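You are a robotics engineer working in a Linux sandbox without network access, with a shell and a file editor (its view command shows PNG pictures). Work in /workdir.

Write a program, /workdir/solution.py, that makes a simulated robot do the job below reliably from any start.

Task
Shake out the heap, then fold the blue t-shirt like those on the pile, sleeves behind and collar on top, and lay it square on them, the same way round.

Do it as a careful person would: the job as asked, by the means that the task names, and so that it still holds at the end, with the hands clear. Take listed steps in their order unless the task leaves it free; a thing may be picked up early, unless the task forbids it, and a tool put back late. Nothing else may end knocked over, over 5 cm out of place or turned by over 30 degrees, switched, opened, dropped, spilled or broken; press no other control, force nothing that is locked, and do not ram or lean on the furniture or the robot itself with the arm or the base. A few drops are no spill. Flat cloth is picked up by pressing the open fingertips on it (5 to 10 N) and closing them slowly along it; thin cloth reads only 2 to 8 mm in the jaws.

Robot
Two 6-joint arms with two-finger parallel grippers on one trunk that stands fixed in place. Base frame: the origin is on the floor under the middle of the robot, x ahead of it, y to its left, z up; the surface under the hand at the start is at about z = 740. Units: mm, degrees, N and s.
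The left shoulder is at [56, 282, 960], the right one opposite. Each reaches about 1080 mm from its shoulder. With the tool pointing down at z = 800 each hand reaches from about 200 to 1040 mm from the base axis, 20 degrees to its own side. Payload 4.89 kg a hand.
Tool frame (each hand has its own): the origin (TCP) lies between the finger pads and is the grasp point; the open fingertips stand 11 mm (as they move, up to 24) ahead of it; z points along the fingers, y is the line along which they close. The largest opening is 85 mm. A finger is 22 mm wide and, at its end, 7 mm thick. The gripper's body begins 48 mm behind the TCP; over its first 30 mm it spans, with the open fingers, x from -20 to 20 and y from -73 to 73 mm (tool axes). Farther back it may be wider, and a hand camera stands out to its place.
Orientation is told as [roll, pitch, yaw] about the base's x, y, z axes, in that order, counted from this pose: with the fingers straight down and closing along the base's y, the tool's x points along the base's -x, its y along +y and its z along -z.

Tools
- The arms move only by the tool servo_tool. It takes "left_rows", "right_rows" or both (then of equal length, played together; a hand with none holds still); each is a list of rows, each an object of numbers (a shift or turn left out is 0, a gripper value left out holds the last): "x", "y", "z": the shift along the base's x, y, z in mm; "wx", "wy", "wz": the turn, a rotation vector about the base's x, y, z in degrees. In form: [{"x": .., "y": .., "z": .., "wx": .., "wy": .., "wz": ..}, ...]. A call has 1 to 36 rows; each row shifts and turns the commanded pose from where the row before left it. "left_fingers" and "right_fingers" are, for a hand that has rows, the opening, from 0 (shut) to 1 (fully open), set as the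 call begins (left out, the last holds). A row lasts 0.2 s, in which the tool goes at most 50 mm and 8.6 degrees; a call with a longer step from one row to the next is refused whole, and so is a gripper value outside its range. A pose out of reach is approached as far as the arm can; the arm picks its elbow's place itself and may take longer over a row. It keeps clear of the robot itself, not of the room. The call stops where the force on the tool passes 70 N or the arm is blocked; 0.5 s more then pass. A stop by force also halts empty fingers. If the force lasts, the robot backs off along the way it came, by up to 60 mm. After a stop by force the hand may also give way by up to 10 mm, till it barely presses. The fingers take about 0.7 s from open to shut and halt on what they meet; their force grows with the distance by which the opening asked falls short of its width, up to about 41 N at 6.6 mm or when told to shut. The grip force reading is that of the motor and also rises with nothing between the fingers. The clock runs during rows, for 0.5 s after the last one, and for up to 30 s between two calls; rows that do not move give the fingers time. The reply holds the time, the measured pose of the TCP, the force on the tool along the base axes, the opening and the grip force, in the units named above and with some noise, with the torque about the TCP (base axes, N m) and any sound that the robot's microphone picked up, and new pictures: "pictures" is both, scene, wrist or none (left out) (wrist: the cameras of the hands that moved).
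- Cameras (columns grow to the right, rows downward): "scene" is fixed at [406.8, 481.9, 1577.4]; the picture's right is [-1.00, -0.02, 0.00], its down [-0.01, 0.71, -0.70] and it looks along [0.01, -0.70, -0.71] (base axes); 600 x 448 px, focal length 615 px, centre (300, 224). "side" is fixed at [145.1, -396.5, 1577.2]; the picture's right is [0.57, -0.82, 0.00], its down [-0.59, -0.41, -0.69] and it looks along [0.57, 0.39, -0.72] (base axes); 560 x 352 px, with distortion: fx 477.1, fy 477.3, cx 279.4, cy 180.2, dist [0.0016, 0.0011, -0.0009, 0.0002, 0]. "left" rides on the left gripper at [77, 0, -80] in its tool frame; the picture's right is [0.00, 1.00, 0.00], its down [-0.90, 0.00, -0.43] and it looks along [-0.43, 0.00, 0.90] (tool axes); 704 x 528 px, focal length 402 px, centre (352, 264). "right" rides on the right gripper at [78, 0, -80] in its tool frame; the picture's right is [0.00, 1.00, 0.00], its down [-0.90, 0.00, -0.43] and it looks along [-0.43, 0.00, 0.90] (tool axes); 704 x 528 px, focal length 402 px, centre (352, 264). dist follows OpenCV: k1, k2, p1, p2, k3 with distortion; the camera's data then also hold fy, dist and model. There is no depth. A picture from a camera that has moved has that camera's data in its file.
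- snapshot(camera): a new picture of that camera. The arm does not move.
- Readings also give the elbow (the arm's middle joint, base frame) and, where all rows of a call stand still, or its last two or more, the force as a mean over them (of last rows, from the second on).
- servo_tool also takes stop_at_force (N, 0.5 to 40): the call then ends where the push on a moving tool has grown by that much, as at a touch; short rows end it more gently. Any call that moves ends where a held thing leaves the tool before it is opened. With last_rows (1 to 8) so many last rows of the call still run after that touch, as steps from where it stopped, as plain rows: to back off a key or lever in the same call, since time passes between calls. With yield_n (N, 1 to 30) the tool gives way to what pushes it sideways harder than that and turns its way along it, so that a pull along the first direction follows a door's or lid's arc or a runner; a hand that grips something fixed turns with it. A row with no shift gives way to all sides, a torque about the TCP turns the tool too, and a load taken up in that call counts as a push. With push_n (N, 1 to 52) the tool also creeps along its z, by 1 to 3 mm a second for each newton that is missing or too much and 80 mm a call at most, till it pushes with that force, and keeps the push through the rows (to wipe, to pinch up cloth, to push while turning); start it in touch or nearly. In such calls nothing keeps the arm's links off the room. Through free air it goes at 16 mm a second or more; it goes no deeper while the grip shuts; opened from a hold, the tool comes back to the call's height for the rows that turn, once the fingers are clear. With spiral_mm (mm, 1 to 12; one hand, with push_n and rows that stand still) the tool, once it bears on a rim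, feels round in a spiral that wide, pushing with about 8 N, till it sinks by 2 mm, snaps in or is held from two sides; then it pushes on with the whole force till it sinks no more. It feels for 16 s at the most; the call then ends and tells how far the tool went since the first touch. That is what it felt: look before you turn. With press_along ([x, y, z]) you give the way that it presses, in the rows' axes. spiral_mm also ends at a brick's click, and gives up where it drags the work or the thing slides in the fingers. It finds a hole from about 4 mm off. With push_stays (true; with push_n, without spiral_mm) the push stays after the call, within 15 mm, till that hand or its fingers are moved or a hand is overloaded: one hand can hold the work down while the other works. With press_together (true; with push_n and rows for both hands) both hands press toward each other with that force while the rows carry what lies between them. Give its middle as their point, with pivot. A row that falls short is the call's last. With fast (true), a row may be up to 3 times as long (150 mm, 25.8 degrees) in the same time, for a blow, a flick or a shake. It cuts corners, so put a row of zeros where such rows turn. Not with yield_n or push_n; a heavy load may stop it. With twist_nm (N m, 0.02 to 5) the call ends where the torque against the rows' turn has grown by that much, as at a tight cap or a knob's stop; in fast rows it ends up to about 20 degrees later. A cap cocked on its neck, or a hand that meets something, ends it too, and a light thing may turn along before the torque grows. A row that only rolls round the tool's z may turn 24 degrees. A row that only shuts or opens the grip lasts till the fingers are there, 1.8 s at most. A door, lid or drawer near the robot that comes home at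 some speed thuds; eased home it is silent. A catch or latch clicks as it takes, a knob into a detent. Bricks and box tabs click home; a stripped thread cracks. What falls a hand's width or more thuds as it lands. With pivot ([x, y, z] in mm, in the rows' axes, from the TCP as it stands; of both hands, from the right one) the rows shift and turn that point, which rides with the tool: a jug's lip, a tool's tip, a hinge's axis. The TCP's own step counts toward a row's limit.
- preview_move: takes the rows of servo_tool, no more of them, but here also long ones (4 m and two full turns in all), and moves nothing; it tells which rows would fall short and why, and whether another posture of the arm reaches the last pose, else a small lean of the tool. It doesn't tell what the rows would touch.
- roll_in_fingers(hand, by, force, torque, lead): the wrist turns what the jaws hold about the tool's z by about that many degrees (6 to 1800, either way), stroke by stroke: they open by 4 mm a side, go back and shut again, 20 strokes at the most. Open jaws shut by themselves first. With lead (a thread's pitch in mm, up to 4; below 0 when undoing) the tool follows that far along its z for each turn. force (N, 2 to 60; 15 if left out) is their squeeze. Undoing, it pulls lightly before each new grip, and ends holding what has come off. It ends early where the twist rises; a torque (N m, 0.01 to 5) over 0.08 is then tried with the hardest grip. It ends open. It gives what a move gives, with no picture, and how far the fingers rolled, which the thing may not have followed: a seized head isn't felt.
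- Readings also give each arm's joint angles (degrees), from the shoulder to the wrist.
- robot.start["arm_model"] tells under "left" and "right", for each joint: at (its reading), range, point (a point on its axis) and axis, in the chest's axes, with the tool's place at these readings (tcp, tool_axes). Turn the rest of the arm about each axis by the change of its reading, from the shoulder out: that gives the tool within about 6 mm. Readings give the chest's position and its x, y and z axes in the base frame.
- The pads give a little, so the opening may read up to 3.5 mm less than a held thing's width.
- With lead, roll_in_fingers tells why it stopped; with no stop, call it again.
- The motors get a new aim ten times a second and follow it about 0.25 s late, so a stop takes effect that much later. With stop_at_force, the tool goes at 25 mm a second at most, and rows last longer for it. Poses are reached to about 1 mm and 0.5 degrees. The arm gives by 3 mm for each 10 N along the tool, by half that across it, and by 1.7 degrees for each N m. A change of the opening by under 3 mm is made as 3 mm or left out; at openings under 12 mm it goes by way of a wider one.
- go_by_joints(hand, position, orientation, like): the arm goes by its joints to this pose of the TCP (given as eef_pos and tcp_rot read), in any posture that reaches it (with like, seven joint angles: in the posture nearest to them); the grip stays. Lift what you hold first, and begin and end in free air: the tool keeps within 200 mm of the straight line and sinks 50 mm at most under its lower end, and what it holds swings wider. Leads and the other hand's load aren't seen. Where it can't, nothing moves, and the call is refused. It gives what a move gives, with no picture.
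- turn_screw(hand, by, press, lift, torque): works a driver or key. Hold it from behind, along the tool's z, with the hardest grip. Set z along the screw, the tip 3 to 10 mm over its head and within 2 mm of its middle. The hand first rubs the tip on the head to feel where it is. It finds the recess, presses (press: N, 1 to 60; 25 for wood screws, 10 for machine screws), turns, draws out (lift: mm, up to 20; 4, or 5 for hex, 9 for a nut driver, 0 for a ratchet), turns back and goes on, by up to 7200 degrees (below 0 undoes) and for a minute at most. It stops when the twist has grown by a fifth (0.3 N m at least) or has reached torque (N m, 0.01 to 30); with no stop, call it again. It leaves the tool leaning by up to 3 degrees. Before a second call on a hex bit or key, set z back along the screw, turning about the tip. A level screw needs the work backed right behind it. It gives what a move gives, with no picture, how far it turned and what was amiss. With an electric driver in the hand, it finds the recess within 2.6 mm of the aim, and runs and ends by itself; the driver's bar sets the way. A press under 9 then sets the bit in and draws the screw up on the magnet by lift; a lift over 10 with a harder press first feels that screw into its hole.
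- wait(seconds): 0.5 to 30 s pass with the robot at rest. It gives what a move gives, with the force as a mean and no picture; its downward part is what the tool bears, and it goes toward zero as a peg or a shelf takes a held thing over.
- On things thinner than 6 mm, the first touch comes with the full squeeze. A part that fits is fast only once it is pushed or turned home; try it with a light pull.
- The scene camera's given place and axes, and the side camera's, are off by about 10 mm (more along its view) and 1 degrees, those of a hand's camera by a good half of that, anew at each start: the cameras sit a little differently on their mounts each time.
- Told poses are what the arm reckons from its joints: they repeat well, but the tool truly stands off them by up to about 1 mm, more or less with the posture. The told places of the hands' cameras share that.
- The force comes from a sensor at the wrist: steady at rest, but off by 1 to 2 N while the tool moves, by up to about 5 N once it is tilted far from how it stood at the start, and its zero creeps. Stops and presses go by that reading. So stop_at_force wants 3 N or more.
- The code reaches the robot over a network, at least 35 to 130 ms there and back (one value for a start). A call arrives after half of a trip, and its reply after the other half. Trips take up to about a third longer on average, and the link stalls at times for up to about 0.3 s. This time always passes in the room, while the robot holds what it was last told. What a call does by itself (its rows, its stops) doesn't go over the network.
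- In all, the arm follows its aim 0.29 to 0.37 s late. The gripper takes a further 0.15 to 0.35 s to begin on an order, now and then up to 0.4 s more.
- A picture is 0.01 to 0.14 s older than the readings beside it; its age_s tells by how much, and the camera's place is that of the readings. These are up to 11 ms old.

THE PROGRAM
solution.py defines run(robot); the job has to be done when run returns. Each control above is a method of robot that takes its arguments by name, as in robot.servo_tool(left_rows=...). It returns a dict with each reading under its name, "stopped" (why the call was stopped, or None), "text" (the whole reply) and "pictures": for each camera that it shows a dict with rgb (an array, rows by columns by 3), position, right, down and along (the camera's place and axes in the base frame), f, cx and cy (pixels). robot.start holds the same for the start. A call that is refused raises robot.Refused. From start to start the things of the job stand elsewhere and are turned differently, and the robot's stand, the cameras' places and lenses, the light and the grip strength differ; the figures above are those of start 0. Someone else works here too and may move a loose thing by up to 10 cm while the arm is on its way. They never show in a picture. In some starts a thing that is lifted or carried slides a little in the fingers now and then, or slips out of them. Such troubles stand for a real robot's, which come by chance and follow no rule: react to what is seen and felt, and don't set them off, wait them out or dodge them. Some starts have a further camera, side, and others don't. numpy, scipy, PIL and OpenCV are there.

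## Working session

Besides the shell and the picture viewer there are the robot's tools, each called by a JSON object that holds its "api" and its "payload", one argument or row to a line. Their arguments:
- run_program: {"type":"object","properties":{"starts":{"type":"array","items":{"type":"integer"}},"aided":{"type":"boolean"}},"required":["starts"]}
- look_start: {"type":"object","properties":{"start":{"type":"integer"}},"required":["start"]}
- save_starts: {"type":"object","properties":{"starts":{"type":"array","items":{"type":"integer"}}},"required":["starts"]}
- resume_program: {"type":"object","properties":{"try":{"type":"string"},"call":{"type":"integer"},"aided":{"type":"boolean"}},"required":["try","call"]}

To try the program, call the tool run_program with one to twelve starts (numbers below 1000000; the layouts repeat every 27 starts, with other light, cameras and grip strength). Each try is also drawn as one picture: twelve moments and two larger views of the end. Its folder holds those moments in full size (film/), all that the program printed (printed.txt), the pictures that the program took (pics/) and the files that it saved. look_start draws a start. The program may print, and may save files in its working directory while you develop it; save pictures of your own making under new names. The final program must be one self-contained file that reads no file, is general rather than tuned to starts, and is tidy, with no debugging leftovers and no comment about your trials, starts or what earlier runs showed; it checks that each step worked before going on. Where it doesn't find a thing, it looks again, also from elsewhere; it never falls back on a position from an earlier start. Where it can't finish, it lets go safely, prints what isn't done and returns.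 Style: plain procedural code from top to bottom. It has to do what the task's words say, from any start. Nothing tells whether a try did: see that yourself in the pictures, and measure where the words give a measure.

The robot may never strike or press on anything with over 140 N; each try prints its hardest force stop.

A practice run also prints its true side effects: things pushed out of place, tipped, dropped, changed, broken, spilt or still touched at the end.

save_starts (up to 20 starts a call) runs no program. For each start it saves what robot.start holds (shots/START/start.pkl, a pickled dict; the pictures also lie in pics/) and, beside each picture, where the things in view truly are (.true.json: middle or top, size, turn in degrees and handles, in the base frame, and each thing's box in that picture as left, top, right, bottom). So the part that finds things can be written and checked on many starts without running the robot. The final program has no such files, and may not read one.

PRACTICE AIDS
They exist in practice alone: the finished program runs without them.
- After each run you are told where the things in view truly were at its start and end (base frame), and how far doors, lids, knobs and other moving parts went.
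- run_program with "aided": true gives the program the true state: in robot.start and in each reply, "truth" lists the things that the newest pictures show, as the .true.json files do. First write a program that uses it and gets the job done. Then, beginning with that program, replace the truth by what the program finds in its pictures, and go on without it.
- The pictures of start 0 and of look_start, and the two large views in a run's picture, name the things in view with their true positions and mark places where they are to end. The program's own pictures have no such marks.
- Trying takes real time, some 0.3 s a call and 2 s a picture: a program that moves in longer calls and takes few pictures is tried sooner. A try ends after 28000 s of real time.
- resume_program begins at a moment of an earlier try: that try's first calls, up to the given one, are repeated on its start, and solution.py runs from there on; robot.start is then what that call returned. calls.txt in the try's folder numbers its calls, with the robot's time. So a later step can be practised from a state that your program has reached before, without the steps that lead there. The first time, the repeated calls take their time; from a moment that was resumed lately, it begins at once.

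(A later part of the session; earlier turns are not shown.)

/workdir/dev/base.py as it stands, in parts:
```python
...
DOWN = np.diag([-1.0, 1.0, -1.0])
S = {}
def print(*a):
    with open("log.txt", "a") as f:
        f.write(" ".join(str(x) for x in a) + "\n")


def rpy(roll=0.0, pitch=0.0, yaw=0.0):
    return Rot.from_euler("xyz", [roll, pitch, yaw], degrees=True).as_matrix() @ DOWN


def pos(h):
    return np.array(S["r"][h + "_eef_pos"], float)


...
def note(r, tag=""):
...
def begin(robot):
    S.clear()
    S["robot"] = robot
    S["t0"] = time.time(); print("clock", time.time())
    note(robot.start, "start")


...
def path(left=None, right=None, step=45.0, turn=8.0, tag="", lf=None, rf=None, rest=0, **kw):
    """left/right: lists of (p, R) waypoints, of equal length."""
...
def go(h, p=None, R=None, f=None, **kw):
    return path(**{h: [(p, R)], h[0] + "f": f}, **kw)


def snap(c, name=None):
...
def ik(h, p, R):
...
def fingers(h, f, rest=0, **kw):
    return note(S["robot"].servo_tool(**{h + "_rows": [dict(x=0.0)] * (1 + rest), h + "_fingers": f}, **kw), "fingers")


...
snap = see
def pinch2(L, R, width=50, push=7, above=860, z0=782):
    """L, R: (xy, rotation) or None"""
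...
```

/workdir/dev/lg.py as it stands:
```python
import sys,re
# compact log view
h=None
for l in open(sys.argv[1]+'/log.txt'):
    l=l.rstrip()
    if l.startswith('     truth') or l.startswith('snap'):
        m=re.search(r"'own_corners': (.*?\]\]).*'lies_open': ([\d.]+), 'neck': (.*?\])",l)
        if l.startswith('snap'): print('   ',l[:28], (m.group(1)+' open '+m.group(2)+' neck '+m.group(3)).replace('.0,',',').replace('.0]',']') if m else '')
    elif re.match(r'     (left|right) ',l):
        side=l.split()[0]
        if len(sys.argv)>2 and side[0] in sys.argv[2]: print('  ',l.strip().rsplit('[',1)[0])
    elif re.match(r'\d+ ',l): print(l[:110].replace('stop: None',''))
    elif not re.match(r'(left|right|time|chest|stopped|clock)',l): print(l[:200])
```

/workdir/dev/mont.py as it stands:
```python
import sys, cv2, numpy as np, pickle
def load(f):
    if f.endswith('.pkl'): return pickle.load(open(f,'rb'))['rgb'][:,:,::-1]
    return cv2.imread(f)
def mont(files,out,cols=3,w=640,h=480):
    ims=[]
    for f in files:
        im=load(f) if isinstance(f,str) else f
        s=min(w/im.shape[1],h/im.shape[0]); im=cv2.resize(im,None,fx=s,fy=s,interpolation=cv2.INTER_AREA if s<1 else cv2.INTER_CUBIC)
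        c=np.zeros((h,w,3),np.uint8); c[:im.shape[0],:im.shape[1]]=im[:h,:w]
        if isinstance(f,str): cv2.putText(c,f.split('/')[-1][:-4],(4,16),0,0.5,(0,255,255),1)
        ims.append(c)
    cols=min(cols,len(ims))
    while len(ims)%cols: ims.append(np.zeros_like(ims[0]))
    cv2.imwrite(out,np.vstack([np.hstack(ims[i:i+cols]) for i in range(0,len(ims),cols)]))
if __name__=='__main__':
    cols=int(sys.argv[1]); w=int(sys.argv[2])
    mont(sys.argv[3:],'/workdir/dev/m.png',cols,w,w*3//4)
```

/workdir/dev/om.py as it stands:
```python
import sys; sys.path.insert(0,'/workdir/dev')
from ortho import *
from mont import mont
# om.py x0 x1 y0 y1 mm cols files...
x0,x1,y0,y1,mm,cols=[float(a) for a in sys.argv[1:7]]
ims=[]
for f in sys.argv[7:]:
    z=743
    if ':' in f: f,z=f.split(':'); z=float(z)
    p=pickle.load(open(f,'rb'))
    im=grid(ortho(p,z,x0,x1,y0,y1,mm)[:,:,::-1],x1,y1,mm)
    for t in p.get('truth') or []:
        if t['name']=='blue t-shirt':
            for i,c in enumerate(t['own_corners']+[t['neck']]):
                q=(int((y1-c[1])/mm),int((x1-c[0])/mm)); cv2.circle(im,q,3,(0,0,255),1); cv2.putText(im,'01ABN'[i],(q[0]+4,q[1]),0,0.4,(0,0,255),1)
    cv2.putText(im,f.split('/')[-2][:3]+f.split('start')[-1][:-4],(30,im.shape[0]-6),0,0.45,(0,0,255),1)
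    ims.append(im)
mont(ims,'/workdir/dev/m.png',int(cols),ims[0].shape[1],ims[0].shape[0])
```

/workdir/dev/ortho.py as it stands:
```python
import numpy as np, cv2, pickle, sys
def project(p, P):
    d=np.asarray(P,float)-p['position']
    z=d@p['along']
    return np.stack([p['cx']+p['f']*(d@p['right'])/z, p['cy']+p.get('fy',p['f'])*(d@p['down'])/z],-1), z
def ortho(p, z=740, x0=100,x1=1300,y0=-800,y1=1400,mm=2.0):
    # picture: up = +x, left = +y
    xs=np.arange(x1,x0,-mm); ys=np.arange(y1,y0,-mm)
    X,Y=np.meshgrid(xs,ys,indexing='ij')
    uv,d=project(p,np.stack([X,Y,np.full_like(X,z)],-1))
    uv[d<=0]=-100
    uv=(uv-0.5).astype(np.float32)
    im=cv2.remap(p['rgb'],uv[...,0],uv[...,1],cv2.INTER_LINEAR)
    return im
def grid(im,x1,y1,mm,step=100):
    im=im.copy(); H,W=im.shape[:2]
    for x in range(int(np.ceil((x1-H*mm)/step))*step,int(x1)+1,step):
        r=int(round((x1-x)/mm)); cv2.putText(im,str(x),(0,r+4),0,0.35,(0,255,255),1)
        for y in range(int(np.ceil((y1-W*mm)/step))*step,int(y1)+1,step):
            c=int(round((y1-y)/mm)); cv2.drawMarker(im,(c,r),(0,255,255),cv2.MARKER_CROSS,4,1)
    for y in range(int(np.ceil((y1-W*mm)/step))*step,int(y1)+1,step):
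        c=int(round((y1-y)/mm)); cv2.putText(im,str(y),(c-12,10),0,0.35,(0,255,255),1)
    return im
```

{"api": "resume_program", "payload": {
  "try": "011_start10",
  "call": 71,
  "aided": true
}}

```text
start 10: the program ran to its end; ended at 184 s after 16 calls; force stops 0; side effects: none; picture: runs/013_start10/film.png
truly, at the start (base frame, mm): blue t-shirt middle [670.0, -36.0, 784.0], its own corners (two of the hem, then the upper outer ends) [[577.0, -50.0, 744.0], [680.0, -16.0, 742.0], [598.0, -169.0, 752.0], [598.0, 20.0, 741.0]], the middle of its top edge [783.0, -61.0, 744.0], 12% lying open
truly, at the end (base frame, mm): blue t-shirt middle [692.0, 175.0, 755.0], its own corners (two of the hem, then the upper outer ends) [[767.0, 285.0, 748.0], [791.0, 60.0, 743.0], [800.0, 176.0, 741.0], [769.0, 187.0, 761.0]], the middle of its top edge [888.0, 168.0, 742.0], 32% lying open
```

```bash
cd /workdir && python3 dev/lg.py runs/013_start10 lr | cut -c1-150 | sed -n '14,34p'; cp dev/m.png dev/m3.png; python3 dev/om.py 400 1120 -100 750 1.3 2 runs/013_start10/v_a_l.pkl:755 runs/013_start10/v_a_r.pkl:755; cp dev/m.png dev/m2.png; python3 dev/mont.py 3 440 dev/m3.png runs/013_start10/v_0*.pkl
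```

```text
   left [478.1, -48.4, 771.8] [-0.2, 0.0, 0.0] F [0.2, 0.5, 2.1] w 50.4 0.1 
   right [729.1, -62.3, 767.6] [-0.1, -0.3, -0.1] F [0.6, 0.3, 3.1] w 50.4 0.4 
6 shut t=164.6 real=88 
   left [478.2, -48.8, 772.2] [-0.6, -0.2, 0.1] F [1.6, -0.9, 7.1] w 8.1 29.9 
   right [728.7, -62.1, 769.9] [-0.2, -0.1, -0.1] F [1.3, 1.3, 6.7] w 7.1 23.2 
    snap scene None real=89 [{'n [[577, -202, 755], [637, -290, 787], [568, -249, 761], [640, -208, 745]] open 0.29 neck [598, -370, 742]
7 lift t=170.1 real=134 
   left [750.0, 200.8, 1177.1] [20.2, 0.2, -89.9] F [-0.2, 0.8, 0.6] w 7.6 27.0 
   right [749.0, -52.1, 1176.1] [20.4, 0.0, -89.8] F [0.8, 0.4, -1.1] w 6.4 20.1 
    snap scene None real=136 [{' [[770, 181, 918], [756, -13, 887], [761, 91, 890], [779, 85, 945]] open 0.08 neck [788, 80, 815]
    snap side None real=137 [{'n [[759, 180, 918], [754, -14, 887], [755, 90, 889], [774, 85, 945]] open 0.08 neck [778, 79, 815]
8 lay1 t=176.4 real=190 
   left [569.6, 291.5, 791.1] [0.5, 0.1, -90.1] F [0.2, 0.8, 0.4] w 7.6 27.1 
   right [569.8, 40.5, 790.4] [0.1, 0.0, -90.2] F [1.6, 0.5, 0.3] w 6.4 20.6 
    snap scene None real=192 [{' [[766, 285, 749], [791, 60, 744], [800, 176, 741], [768, 187, 762]] open 0.3 neck [888, 168, 742]
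9  t=178.3 real=205 
   left [569.5, 291.4, 790.9] [0.3, 0.0, -90.1] F [-0.6, 0.4, 0.1] w 42.3 0.1 
   right [570.2, 40.3, 790.1] [0.0, 0.0, -90.2] F [1.1, -0.1, 0.1] w 42.3 0.1 
10 park t=182.0 real=217 
   left [520.7, 299.8, 1299.5] [0.2, -0.1, 0.2] F [-0.1, 0.3, -0.8] w 42.3 0.1 
   right [519.8, -50.0, 1300.1] [-0.3, -0.1, 0.0] F [1.2, 0.4, -0.6] w 42.3 0.0 
```

View /workdir/dev/m2.png

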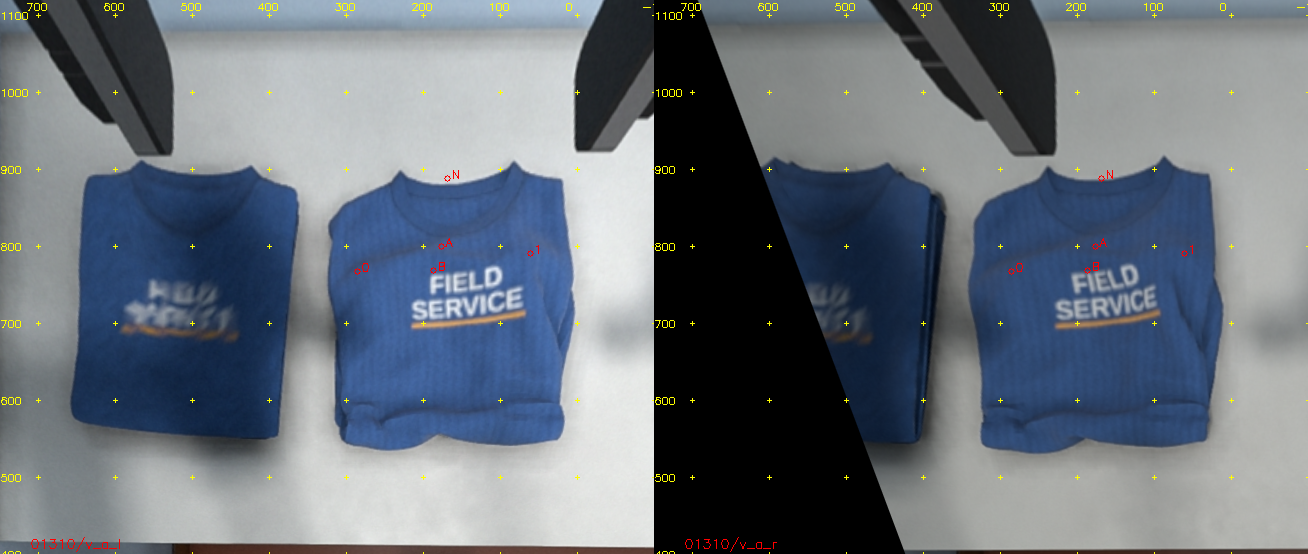

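View /workdir/dev/m.png

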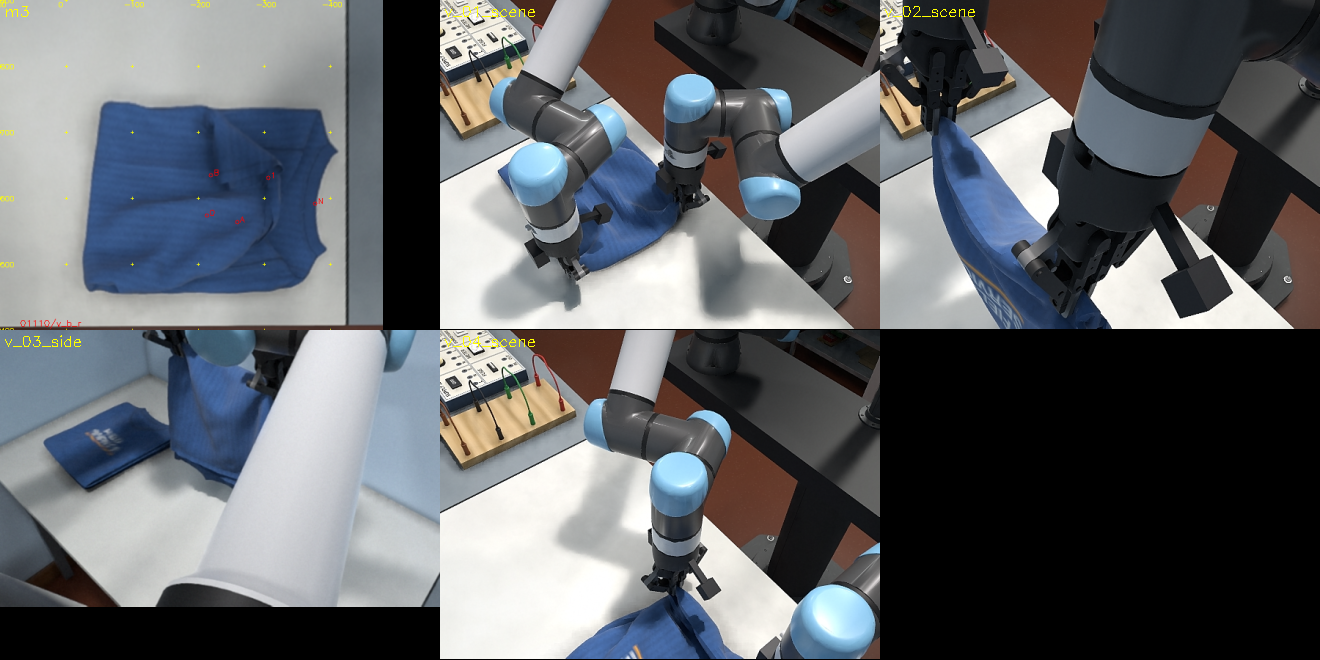

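```bash
cd /workdir && cat >> dev/base.py <<'EOF'


CAM = np.array([[0.0, 1.0, 0.0], [-0.9, 0.0, -0.43], [-0.43, 0.0, 0.9]]).T
CAM /= np.linalg.norm(CAM, axis=0)


def aim(eye, at, down=(1, 0, 0)):
    """TCP pose that puts the hand camera at eye, looking at 'at'"""
    a = np.asarray(at, float) - eye; a /= np.linalg.norm(a)
    d = np.asarray(down, float) - a * (a @ down); d /= np.linalg.norm(d)
    R = np.stack([np.cross(d, a), d, a], 1) @ CAM.T
    return np.asarray(eye, float) - R @ [77, 0, -80], R
EOF
cat > dev/e10.py <<'EOF'
def run(robot):
    begin(robot)
    V0 = rpy(0, 0, 0)
    p, R = aim([560, -120, 1150], [760, 330, 700], (0.3, 1, 0.3))
    go("right", p, R)
    pinch2(([700, 298], V0), None, z0=800)
    snap("right")
    go("left", [700, 310, 830], V0, step=20)
    snap("right")
    go("left", [702, 420, 830], V0, step=20)
    snap("right")
    go("left", [706, 520, 825], V0, step=20)
    snap("right")
    go("left", [712, 628, 820], V0, step=20)
    snap("right")
    go("left", [712, 632, 808], V0, step=20, stop_at_force=3)
    fingers("left", 0.5)
    path(left=[([712, 632, 900], None), ([600, 430, 1250], V0)])
    fingers("left", 1.0)
    snap("left", "a"); snap("right")
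EOF
cat dev/base.py dev/e10.py > solution.py; tail -1 runs/013_start10/calls.txt; python3 - <<'EOF'
import sys; sys.path.insert(0,'dev')
from base import *
import builtins
p,R=aim([560, -120, 1150], [760, 330, 700], (0.3, 1, 0.3))
builtins.print(p,Rot.from_matrix(R@DOWN).as_euler('xyz',degrees=True),ik('right',p,R))
EOF
```

```text
87 183.7 s snapshot
[ 596.54252291  -25.54542067 1104.48103182] [ -6.47473023 -21.6244985   73.95994554] (array([ 19.8,  11.6,   0. ,  90.1, 120. ,  76.6, -50.8]), 578)
```

{"api": "resume_program", "payload": {
  "try": "013_start10",
  "call": 87,
  "aided": true
}}

```text
start 10: the program ran to its end; ended at 210 s after 19 calls; force stops 0; side effects: none; picture: runs/014_start10/film.png
truly, at the start (base frame, mm): blue t-shirt middle [670.0, -36.0, 784.0], its own corners (two of the hem, then the upper outer ends) [[577.0, -50.0, 744.0], [680.0, -16.0, 742.0], [598.0, -169.0, 752.0], [598.0, 20.0, 741.0]], the middle of its top edge [783.0, -61.0, 744.0], 12% lying open
truly, at the end (base frame, mm): blue t-shirt middle [705.0, 473.0, 786.0], its own corners (two of the hem, then the upper outer ends) [[779.0, 605.0, 798.0], [803.0, 329.0, 748.0], [812.0, 429.0, 780.0], [783.0, 526.0, 789.0]], the middle of its top edge [842.0, 460.0, 781.0], 28% lying open
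```

```bash
cd /workdir && python3 dev/lg.py runs/014_start10 l | cut -c1-150 | sed -n '8,40p'; python3 dev/om.py 400 1120 100 750 1.3 2 runs/014_start10/v_a.pkl:790; cp dev/m.png dev/m2.png; python3 dev/mont.py 3 500 runs/014_start10/v_0[1-5]*.pkl dev/m2.png
```

```text
   left [700.6, 298.1, 769.6] [-0.4, -0.3, -0.4] F [0.6, 0.4, 2.2] w 50.4 0.2 
5 shut t=194.5 real=44 
   left [701.2, 298.6, 772.5] [0.1, -0.4, -0.2] F [-0.3, 2.7, 8.6] w 8.1 39.3 
    snap right None real=45 [{'n [[772, 291, 752], [792, 63, 744], [799, 180, 741], [765, 196, 762]] open 0.31 neck [884, 181, 742]
6  t=195.9 real=55 
   left [698.6, 309.1, 826.3] [-0.1, 0.1, 0.3] F [-0.4, 0.8, -1.1] w 7.6 38.5 
    snap right None real=57 [{'n [[764, 307, 786], [793, 64, 745], [799, 181, 741], [768, 220, 764]] open 0.31 neck [870, 205, 742]
7  t=198.0 real=78 
   left [702.7, 420.8, 830.5] [0.2, 0.1, -0.1] F [-0.4, -0.8, -1.0] w 7.6 38.4 
    snap right None real=81 [{'n [[771, 404, 803], [809, 145, 750], [806, 270, 741], [771, 330, 773]] open 0.29 neck [868, 323, 745]
8  t=199.8 real=101 
   left [705.9, 519.1, 825.2] [0.0, 0.1, -0.1] F [-0.2, -0.7, -0.2] w 7.6 38.3 
    snap right None real=103 [{' [[773, 499, 802], [808, 234, 751], [804, 362, 747], [777, 424, 787]] open 0.28 neck [845, 378, 757]
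9  t=201.9 real=126 
   left [711.9, 627.9, 819.9] [0.0, -0.1, -0.1] F [0.1, -1.5, -0.1] w 7.6 38.4 
    snap right None real=128 [{' [[779, 606, 800], [804, 328, 748], [812, 429, 780], [782, 530, 788]] open 0.28 neck [842, 458, 781]
10  t=203.3 real=142 stop: stopped in row 1 (left hand): the force on the tool changed by as much as was asked
   left [712.4, 629.8, 814.0] [-0.1, -0.1, 0.0] F [0.1, -1.7, 1.9] w 7.6 37.8 
11 fingers t=204.8 real=156 
   left [712.2, 630.1, 813.6] [-0.1, -0.1, 0.0] F [-0.2, 0.6, 0.2] w 42.8 0.1 
12  t=208.0 real=164 
   left [599.4, 429.9, 1250.1] [0.0, -0.2, 0.0] F [0.0, 0.7, -0.4] w 42.8 0.0 
13 fingers t=209.5 real=165 
   left [599.5, 430.0, 1250.3] [-0.1, -0.2, 0.0] F [-0.1, 0.8, -0.4] w 85.1 0.0 
    snap left a real=166 [{'name [[779, 605, 798], [803, 329, 748], [812, 429, 780], [783, 526, 789]] open 0.28 neck [842, 460, 781]
    snap right None real=167 [{' [[779, 605, 798], [803, 329, 748], [812, 429, 780], [783, 526, 789]] open 0.28 neck [842, 460, 781]
```

View /workdir/dev/m.png

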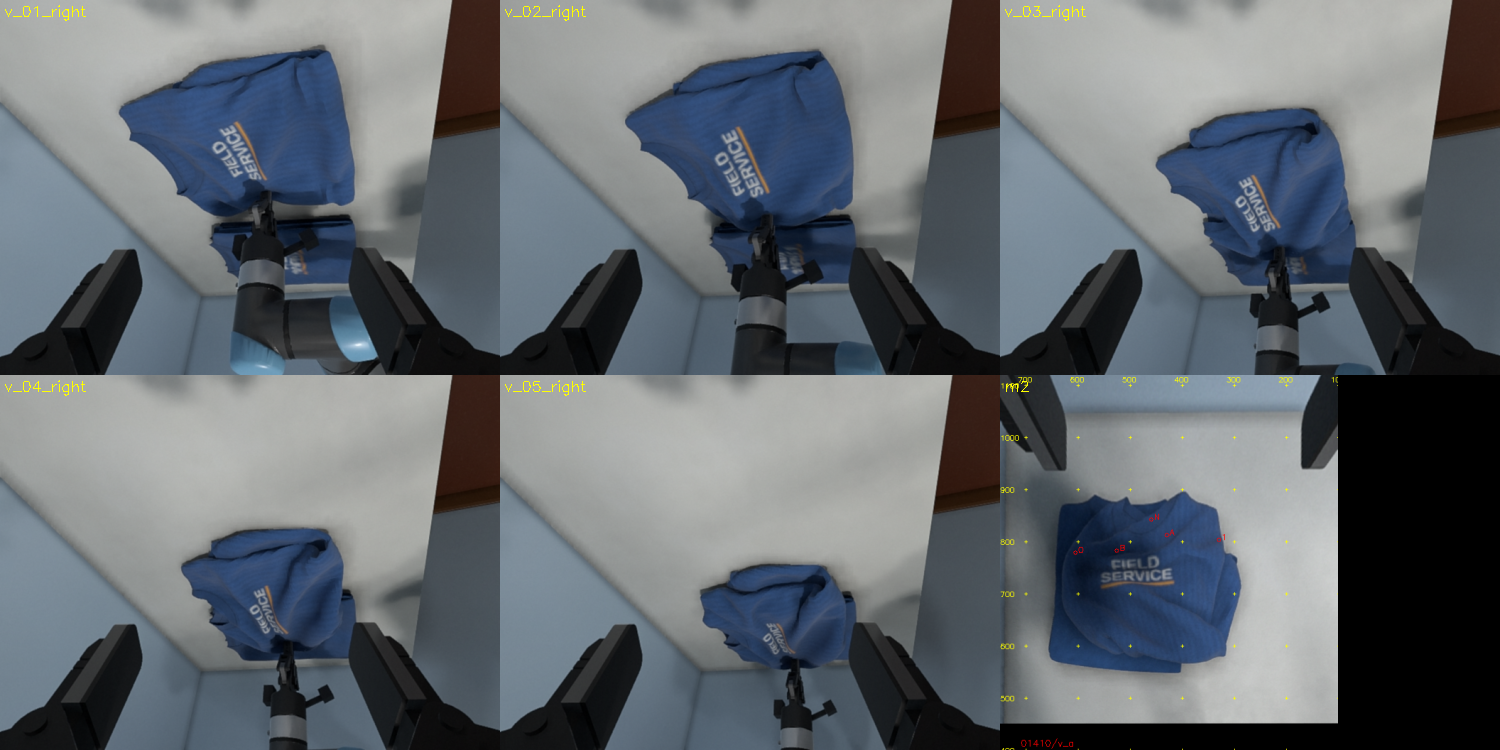

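```bash
cd /workdir && ls shots/10 shots/10/pics; python3 - <<'EOF'
import json,glob
for f in sorted(glob.glob('shots/10/pics/*.true.json')):
    d=json.load(open(f)); print(f)
    for t in (d if isinstance(d,list) else d.get('things',d)): print('  ',str(t)[:330])
EOF
cat > dev/e11.py <<'EOF'
def run(robot):
    begin(robot)
    V = rpy(0, 0, -90)
    go("left", [600, 430, 1250], rpy(0, 0, 0))
    snap("left", "a")
    print(S["truth"])
    go("left", [515, 520, 900], V, f=0.0)
    go("left", [515, 520, 772], V)
    go("left", [600, 520, 772], V, stop_at_force=20)
    go("left", [515, 520, 772], V)
    path(left=[([515, 520, 900], V), ([600, 430, 1250], rpy(0, 0, 0))], lf=1.0)
    snap("left", "b")
    print(S["truth"])
EOF
cat dev/base.py dev/e11.py > solution.py
```

```text
shots/10:
pics
start.pkl

shots/10/pics:
000_left.json
000_left.png
000_left.true.json
000_right.json
000_right.png
000_right.true.json
000_scene.json
000_scene.png
000_scene.true.json
000_side.json
000_side.png
000_side.true.json
shots/10/pics/000_left.true.json
   {'name': 'blue t-shirt', 'centre': [670.0, -36.0, 784.0], 'corners': [[576.0, 30.0, 743.0], [615.0, -187.0, 747.0], [761.0, -132.0, 742.0], [729.0, 43.0, 802.0]], 'top_z': 884.0, 'own_corners': [[577.0, -50.0, 744.0], [680.0, -16.0, 742.0], [598.0, -169.0, 752.0], [598.0, 20.0, 741.0]], 'lies_open': 0.12, 'neck': [783.0, -61.0, 
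shots/10/pics/000_right.true.json
   {'name': 'blue t-shirt', 'centre': [670.0, -36.0, 784.0], 'corners': [[576.0, 30.0, 743.0], [615.0, -187.0, 747.0], [761.0, -132.0, 742.0], [729.0, 43.0, 802.0]], 'top_z': 884.0, 'own_corners': [[577.0, -50.0, 744.0], [680.0, -16.0, 742.0], [598.0, -169.0, 752.0], [598.0, 20.0, 741.0]], 'lies_open': 0.12, 'neck': [783.0, -61.0, 
shots/10/pics/000_scene.true.json
   {'name': 'blue t-shirt', 'centre': [670.0, -36.0, 784.0], 'corners': [[576.0, 30.0, 743.0], [615.0, -187.0, 747.0], [761.0, -132.0, 742.0], [729.0, 43.0, 802.0]], 'top_z': 884.0, 'own_corners': [[577.0, -50.0, 744.0], [680.0, -16.0, 742.0], [598.0, -169.0, 752.0], [598.0, 20.0, 741.0]], 'lies_open': 0.12, 'neck': [783.0, -61.0, 
shots/10/pics/000_side.true.json
   {'name': 'blue t-shirt', 'centre': [670.0, -36.0, 784.0], 'corners': [[576.0, 30.0, 743.0], [615.0, -187.0, 747.0], [761.0, -132.0, 742.0], [729.0, 43.0, 802.0]], 'top_z': 884.0, 'own_corners': [[577.0, -50.0, 744.0], [680.0, -16.0, 742.0], [598.0, -169.0, 752.0], [598.0, 20.0, 741.0]], 'lies_open': 0.12, 'neck': [783.0, -61.0, 
```

{"api": "run_program", "payload": {
  "starts": [10],
  "aided": true
}}

```text
start 10: the program ran to its end; ended at 15 s after 8 calls; force stops 0; side effects: tee pile was pushed out of place; picture: runs/015_start10/film.png
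truly, at the start (base frame, mm): blue t-shirt middle [670.0, -36.0, 784.0], its own corners (two of the hem, then the upper outer ends) [[577.0, -50.0, 744.0], [680.0, -16.0, 742.0], [598.0, -169.0, 752.0], [598.0, 20.0, 741.0]], the middle of its top edge [783.0, -61.0, 744.0], 12% lying open
truly, at the end (base frame, mm): blue t-shirt middle [670.0, -36.0, 784.0], its own corners (two of the hem, then the upper outer ends) [[577.0, -50.0, 744.0], [680.0, -16.0, 742.0], [598.0, -169.0, 752.0], [598.0, 20.0, 741.0]], the middle of its top edge [783.0, -61.0, 744.0], 12% lying open
```

```bash
cd /workdir && python3 dev/lg.py runs/015_start10 l | cut -c1-150; grep -o "{'name': 'folded[^}]*}" runs/015_start10/log.txt | cut -c1-300;  grep "^\[{" runs/015_start10/log.txt | cut -c1-1500 | head -2; python3 dev/om.py 400 1120 100 800 1.3 2 runs/015_start10/v_a.pkl:779 runs/015_start10/v_b.pkl:779
```

```text
1 start t=0.0 real=0 
   left [563.7, 227.5, 1104.3] [0.0, 0.0, -0.1] F [0.0, 0.0, 0.0] w 85.1 0.3 
2  t=1.9 real=1 
   left [599.6, 430.7, 1250.6] [-0.1, -0.1, -0.1] F [0.1, 0.5, -0.7] w 85.1 0.0 
    snap left a real=2 [{'name': [[577, -50, 744], [680, -16, 742], [598, -169, 752], [598, 20, 741]] open 0.12 neck [783, -61, 744]
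[{'name': 'blue t-shirt', 'centre': [670.0, -36.0, 784.0], 'corners': [[576.0, 30.0, 743.0], [615.0, -187.0, 747.0], [761.0, -132.0, 742.0], [729.0, 4
3  t=5.2 real=5 
   left [514.6, 519.6, 899.8] [0.0, 0.0, -89.9] F [-0.2, 0.0, -0.1] w 0.0 31.2 
4  t=6.5 real=6 
   left [514.8, 519.5, 772.2] [-0.1, 0.1, -89.8] F [0.1, 0.6, -0.4] w 0.0 31.2 
5  t=10.4 real=11 stop: stopped in row 2 (left hand): the force on the tool changed by as much as was asked; t
   left [586.7, 519.3, 772.8] [0.0, 0.1, -89.8] F [-0.6, 0.5, 0.3] w 0.0 31.6 
6  t=11.6 real=11 
   left [513.8, 520.8, 771.4] [0.2, 0.1, -90.3] F [0.3, 1.0, -0.2] w 0.0 31.4 
7  t=15.3 real=15 
   left [600.3, 429.3, 1250.7] [0.0, -0.2, 0.0] F [-0.2, 0.4, 0.2] w 85.1 0.0 
    snap left b real=16 [{'name' [[577, -50, 744], [680, -16, 742], [598, -169, 752], [598, 20, 741]] open 0.12 neck [783, -61, 744]
[{'name': 'blue t-shirt', 'centre': [670.0, -36.0, 784.0], 'corners': [[576.0, 30.0, 743.0], [615.0, -187.0, 747.0], [761.0, -132.0, 742.0], [729.0, 4
[{'name': 'blue t-shirt', 'centre': [670.0, -36.0, 784.0], 'corners': [[576.0, 30.0, 743.0], [615.0, -187.0, 747.0], [761.0, -132.0, 742.0], [729.0, 43.0, 802.0]], 'top_z': 884.0, 'own_corners': [[577.0, -50.0, 744.0], [680.0, -16.0, 742.0], [598.0, -169.0, 752.0], [598.0, 20.0, 741.0]], 'lies_open': 0.12, 'neck': [783.0, -61.0, 744.0]}]
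[{'name': 'blue t-shirt', 'centre': [670.0, -36.0, 784.0], 'corners': [[576.0, 30.0, 743.0], [615.0, -187.0, 747.0], [761.0, -132.0, 742.0], [729.0, 43.0, 802.0]], 'top_z': 884.0, 'own_corners': [[577.0, -50.0, 744.0], [680.0, -16.0, 742.0], [598.0, -169.0, 752.0], [598.0, 20.0, 741.0]], 'lies_open': 0.12, 'neck': [783.0, -61.0, 744.0]}]
```

View /workdir/dev/m.png

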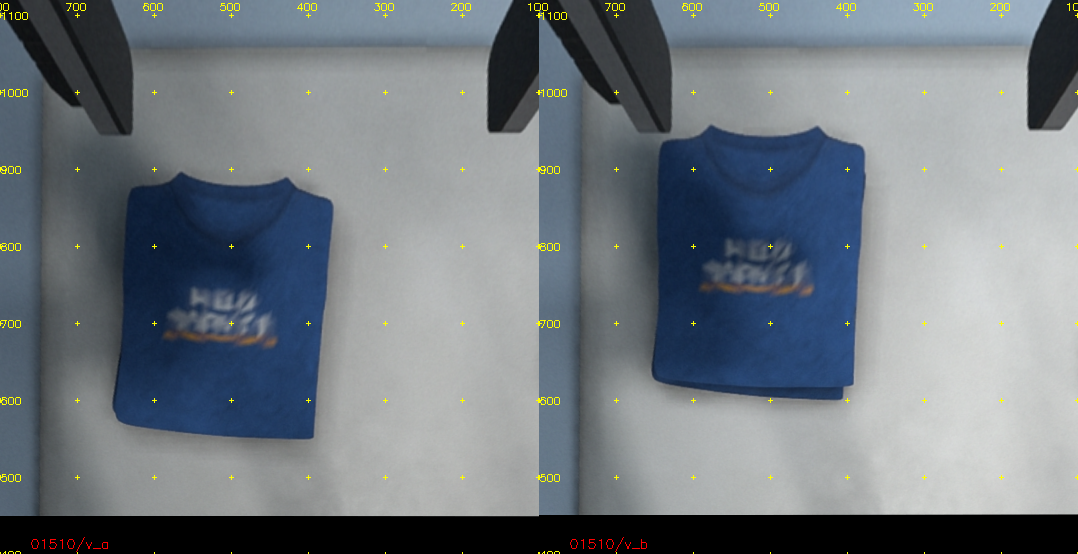

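```bash
cd /workdir && grep -n "stopped in row" runs/015_start10/log.txt | cut -c1-600; cat runs/015_start10/printed.txt; python3 - <<'EOF'
import json,glob
for f in sorted(glob.glob('shots/*/pics/*.true.json')):
    d=json.load(open(f))
    n=[t['name'] for t in (d if isinstance(d,list) else d.get('things',d))]
    if len(n)>1 and 'side' in f and '/1' in f:
        print(f,n)
d=json.load(open('shots/0/pics/000_side.true.json'))
for t in d: print(str(t)[:400])
EOF
ls runs/015_start10/film; python3 dev/mont.py 3 500 runs/015_start10/film/*0[5-9]*.png
```

```text
20:5  t=10.4 real=11 stop: stopped in row 2 (left hand): the force on the tool changed by as much as was asked; the commanded pose now lies on the row's line, as far along as the tool got
44:stopped in row 2 (left hand): the force on the tool changed by as much as was asked; the commanded pose now lies on the row's line, as far along as the tool got
shots/1/pics/000_side.true.json ['blue t-shirt', 'folded blue t-shirt', 'folded blue t-shirt']
shots/11/pics/000_side.true.json ['blue t-shirt', 'folded blue t-shirt', 'folded blue t-shirt']
shots/12/pics/000_side.true.json ['blue t-shirt', 'folded blue t-shirt', 'folded blue t-shirt']
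shots/13/pics/000_side.true.json ['blue t-shirt', 'folded blue t-shirt']
shots/14/pics/000_side.true.json ['blue t-shirt', 'folded blue t-shirt', 'folded blue t-shirt']
shots/19/pics/000_side.true.json ['blue t-shirt', 'folded blue t-shirt', 'folded blue t-shirt']
time_s
things
00_0s.png
01_0s.png
02_5s.png
03_5s.png
04_5s.png
05_5s.png
06_10s.png
07_10s.png
08_10s.png
09_10s.png
10_15s.png
11_15s.png
```

View /workdir/runs/015_start10/film.png

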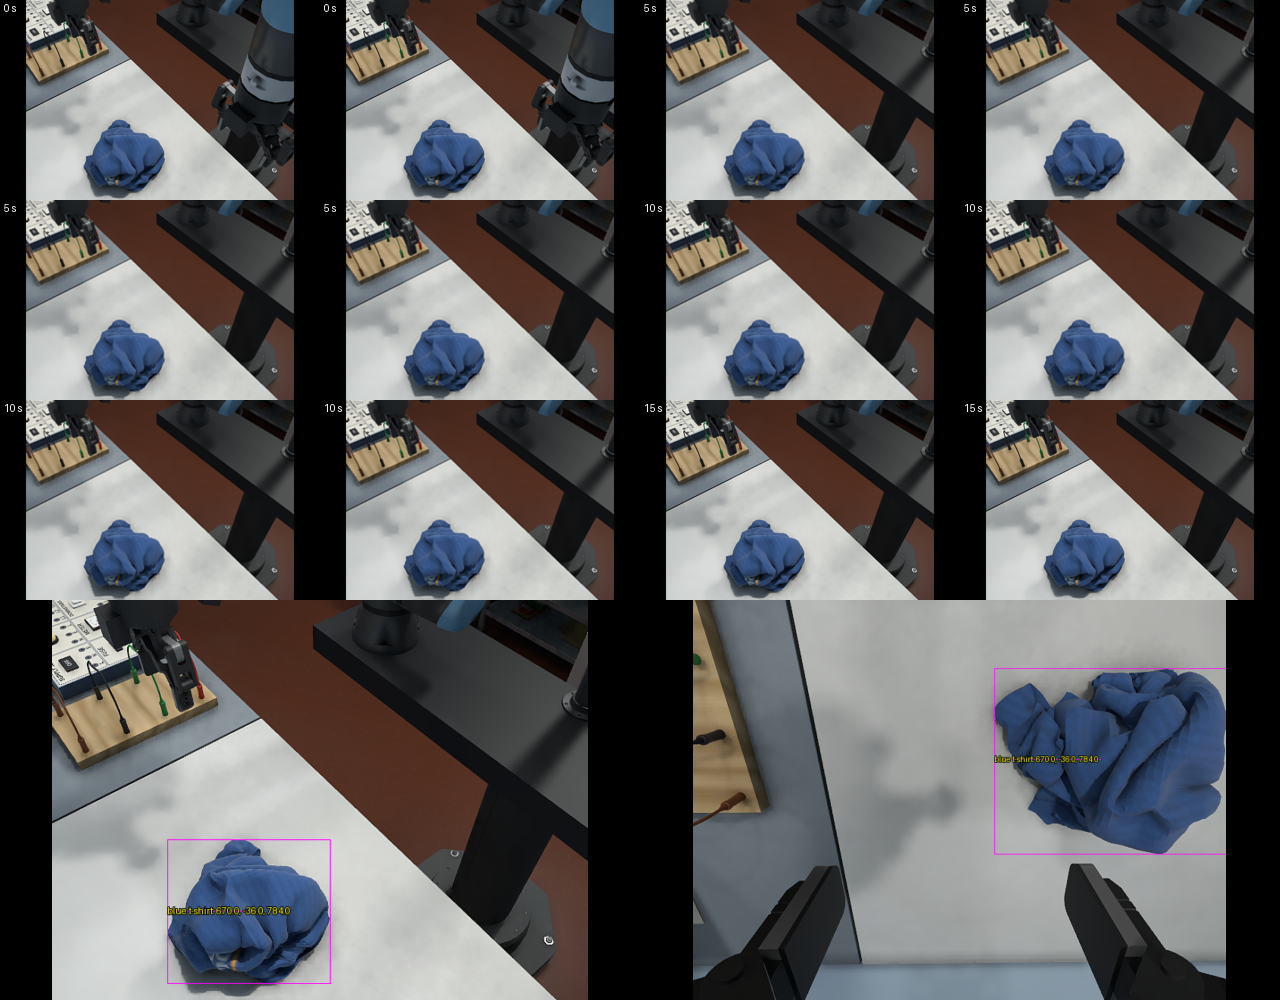

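```bash
cd /workdir && python3 - <<'EOF'
import pickle,glob,re,json
for d in sorted(glob.glob('runs/00[456]_start*'),key=lambda s:int(s.split('start')[1])):
    names={}
    for f in sorted(glob.glob(d+'/v_*.pkl')):
        p=pickle.load(open(f,'rb'))
        for t in p.get('truth') or []:
            if 'fold' in t['name'] or 'pile' in t['name']: names[str(t.get('centre'))]=t
    if names: print(d,[ (k,t.get('size'),t.get('yaw')) for k,t in names.items()])
for s in range(27):
    seen={}
    for f in sorted(glob.glob('shots/%d/pics/*.true.json'%s)):
        for t in json.load(open(f))['things']:
            if t['name']!='blue t-shirt': seen.setdefault(t['name']+str(t.get('centre')),[]).append(f.split('_')[-1][:-10])
    print(s,seen)
print(json.load(open('shots/1/pics/000_side.true.json'))['things'][1:])
EOF
```

```text
runs/004_start0 [('[530.0, 508.0, 769.0]', [286.0, 372.0, 20.0], -105.0), ('[544.0, 514.0, 749.0]', [286.0, 372.0, 20.0], -107.0)]
0 {'folded blue t-shirt[530.0, 508.0, 769.0]': ['left', 'right', 'scene', 'side'], 'folded blue t-shirt[544.0, 514.0, 749.0]': ['left', 'right', 'scene', 'side']}
1 {'folded blue t-shirt[477.0, 382.0, 769.0]': ['left', 'right', 'scene', 'side'], 'folded blue t-shirt[493.0, 384.0, 749.0]': ['left', 'right', 'scene', 'side']}
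2 {'folded blue t-shirt[709.0, 338.0, 769.0]': ['left', 'right', 'scene', 'side'], 'folded blue t-shirt[725.0, 340.0, 749.0]': ['left', 'right', 'scene', 'side']}
3 {'folded blue t-shirt[621.0, 598.0, 769.0]': ['left', 'right', 'scene', 'side'], 'folded blue t-shirt[638.0, 599.0, 749.0]': ['left', 'right', 'scene', 'side']}
4 {}
5 {'folded blue t-shirt[736.0, 370.0, 769.0]': ['left', 'right', 'scene', 'side'], 'folded blue t-shirt[751.0, 383.0, 749.0]': ['left', 'right', 'scene', 'side']}
6 {'folded blue t-shirt[630.0, 691.0, 769.0]': ['left', 'right', 'scene', 'side']}
7 {}
8 {}
9 {'folded blue t-shirt[607.0, 440.0, 769.0]': ['left', 'right', 'scene', 'side']}
10 {}
11 {'folded blue t-shirt[713.0, 455.0, 769.0]': ['left', 'right', 'scene', 'side'], 'folded blue t-shirt[729.0, 454.0, 749.0]': ['left', 'right', 'scene', 'side']}
12 {'folded blue t-shirt[759.0, 574.0, 769.0]': ['left', 'right', 'scene', 'side'], 'folded blue t-shirt[773.0, 590.0, 749.0]': ['left', 'right', 'scene', 'side']}
13 {'folded blue t-shirt[639.0, 619.0, 769.0]': ['left', 'right', 'scene', 'side']}
14 {'folded blue t-shirt[564.0, 581.0, 769.0]': ['left', 'right', 'scene', 'side'], 'folded blue t-shirt[580.0, 578.0, 749.0]': ['left', 'right', 'scene', 'side']}
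15 {}
16 {}
17 {}
18 {}
19 {'folded blue t-shirt[543.0, 438.0, 769.0]': ['left', 'right', 'scene', 'side'], 'folded blue t-shirt[559.0, 439.0, 749.0]': ['left', 'right', 'scene', 'side']}
20 {'folded blue t-shirt[738.0, 429.0, 769.0]': ['left', 'right', 'scene', 'side'], 'folded blue t-shirt[755.0, 436.0, 749.0]': ['left', 'right', 'scene', 'side']}
21 {'folded blue t-shirt[533.0, 332.0, 769.0]': ['left', 'right', 'scene', 'side'], 'folded blue t-shirt[547.0, 344.0, 749.0]': ['left', 'right', 'scene', 'side']}
22 {'folded blue t-shirt[412.0, 550.0, 769.0]': ['left', 'right', 'scene', 'side'], 'folded blue t-shirt[429.0, 554.0, 749.0]': ['left', 'right', 'scene', 'side']}
23 {}
24 {}
25 {'folded blue t-shirt[785.0, 472.0, 769.0]': ['left', 'right', 'scene', 'side'], 'folded blue t-shirt[800.0, 480.0, 749.0]': ['left', 'right', 'scene', 'side']}
26 {}
[{'name': 'folded blue t-shirt', 'centre': [477.0, 382.0, 769.0], 'size': [286.0, 372.0, 20.0], 'yaw': -91.0, 'tilt': 0, 'foot_top_z': [760.0, 779.0], 'box': [136, 104, 288, 179]}, {'name': 'folded blue t-shirt', 'centre': [493.0, 384.0, 749.0], 'size': [286.0, 372.0, 20.0], 'yaw': -94.0, 'tilt': 0, 'foot_top_z': [736.0, 762.0], 'box': [146, 120, 289, 183]}]
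```

```bash
cd /workdir && cat > dev/e12.py <<'EOF'
def tr(tag):
    print(tag, [(t["centre"], t["yaw"], t["tilt"], t["size"]) for t in S["truth"] if "folded" in t["name"]])
def run(robot):
    begin(robot)
    V = rpy(0, 0, 0)
    go("right", [450, -350, 1100], V)
    go("left", *aim([530, 500, 1300], [530, 500, 700]))
    snap("left"); tr("a")
    go("left", *aim([380, 380, 1150], [600, 560, 700]))
    snap("left")
    go("left", *aim([520, 150, 1000], [560, 600, 700], (0, 1, 0.3)))
    snap("left")
    go("left", *aim([230, 480, 1000], [600, 520, 700], (1, 0, 0.3)))
    snap("left")
    go("left", [530, 508, 900], V, f=0.5)
    go("left", [530, 508, 815], V)
    go("left", [530, 508, 770], V, stop_at_force=5)
    note(robot.servo_tool(left_rows=[dict(y=-10.0)] * 6, push_n=10), "drag10")
    snap("scene"); tr("b")
    note(robot.servo_tool(left_rows=[dict(y=-10.0)] * 6, push_n=25), "drag25")
    snap("scene"); tr("c")
    note(robot.servo_tool(left_rows=[dict(wz=5.0)] * 3, push_n=25), "turn25")
    snap("scene"); tr("d")
    go("left", pos("left") + [0, 0, 100], None)
    go("left", *aim([530, 450, 1300], [530, 450, 700]), f=1.0)
    snap("left"); tr("e")
EOF
cat dev/base.py dev/e12.py > solution.py
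```

```text
(no output)
```

{"api": "run_program", "payload": {
  "starts": [0],
  "aided": true
}}

```text
start 0: the program ran to its end; ended at 27 s after 21 calls; force stops 0; side effects: tee pile was pushed out of place; picture: runs/016_start0/film.png
truly, at the start (base frame, mm): blue t-shirt middle [502.0, -75.0, 784.0], its own corners (two of the hem, then the upper outer ends) [[410.0, -94.0, 744.0], [510.0, -54.0, 742.0], [437.0, -212.0, 752.0], [427.0, -23.0, 741.0]], the middle of its top edge [616.0, -94.0, 744.0], 12% lying open; folded blue t-shirt middle [530.0, 508.0, 769.0], turned -105.0 degrees; folded blue t-shirt middle [544.0, 514.0, 749.0], turned -107.0 degrees
truly, at the end (base frame, mm): blue t-shirt middle [502.0, -75.0, 784.0], its own corners (two of the hem, then the upper outer ends) [[410.0, -94.0, 744.0], [510.0, -54.0, 742.0], [437.0, -212.0, 752.0], [427.0, -23.0, 741.0]], the middle of its top edge [616.0, -94.0, 744.0], 12% lying open; folded blue t-shirt middle [531.0, 441.0, 769.0], turned -105.0 degrees; folded blue t-shirt middle [546.0, 447.0, 749.0], turned -107.0 degrees
```

```bash
cd /workdir && python3 dev/lg.py runs/016_start0 l | cut -c1-170 | grep -v snap | tail -22; python3 dev/om.py 280 780 280 760 0.8 1 runs/016_start0/v_01_left.pkl:779; cp dev/m.png dev/m2.png; python3 dev/mont.py 2 704 dev/m2.png runs/016_start0/v_0[234]_left.pkl
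```

```text
6  t=11.8 real=9 
   left [341.3, 477.9, 961.2] [6.2, -25.8, 2.1] F [0.3, 0.5, -0.8] w 85.2 0.1 
7  t=14.3 real=12 
   left [528.7, 508.4, 900.0] [-0.4, 0.1, 0.1] F [0.2, -0.2, 0.2] w 42.9 0.0 
8  t=16.2 real=13 
   left [530.4, 507.6, 816.1] [0.2, -0.2, 0.1] F [-0.6, 0.2, -0.1] w 42.9 0.0 
9  t=17.8 real=15 stop: stopped in row 1 (left hand): the force on the tool changed by as much as was asked; t
   left [530.4, 507.9, 801.0] [0.2, -0.1, 0.1] F [0.4, -0.2, -0.3] w 42.9 0.1 
10 drag10 t=20.3 real=20 
   left [530.4, 448.7, 797.8] [0.4, -0.1, 0.2] F [-1.3, 3.6, 9.6] w 42.3 1.5 
b [([530.0, 499.0, 768.0], -104.0, 0, [286.0, 372.0, 20.0]), ([545.0, 505.0, 749.0], -107.0, 0, [286.0, 372.0, 20.0])]
11 drag25 t=22.2 real=24 
   left [532.4, 390.7, 796.5] [0.9, -0.3, 0.3] F [0.0, 8.3, 23.8] w 44.1 8.6 
c [([532.0, 442.0, 767.0], -104.0, 0, [286.0, 372.0, 20.0]), ([547.0, 448.0, 749.0], -107.0, 0, [286.0, 372.0, 20.0])]
12 turn25 t=23.6 real=28 stop: stopped in row 3 (left hand): the held thing left the tool; the commanded pose 
   left [534.2, 388.1, 798.2] [1.6, -0.2, 9.9] F [0.1, -1.2, 6.0] w 42.3 0.9 
d [([531.0, 441.0, 768.0], -105.0, 0, [286.0, 372.0, 20.0]), ([546.0, 447.0, 749.0], -107.0, 0, [286.0, 372.0, 20.0])]
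13  t=25.0 real=30 
   left [533.8, 389.0, 895.8] [1.4, -0.5, 9.9] F [0.0, -0.1, -0.2] w 41.7 0.0 
14  t=27.0 real=31 
   left [565.7, 450.1, 1195.5] [0.0, 25.2, 0.1] F [0.0, -1.2, -0.2] w 85.2 0.1 
e [([531.0, 441.0, 769.0], -105.0, 0, [286.0, 372.0, 20.0]), ([546.0, 447.0, 749.0], -107.0, 0, [286.0, 372.0, 20.0])]
```

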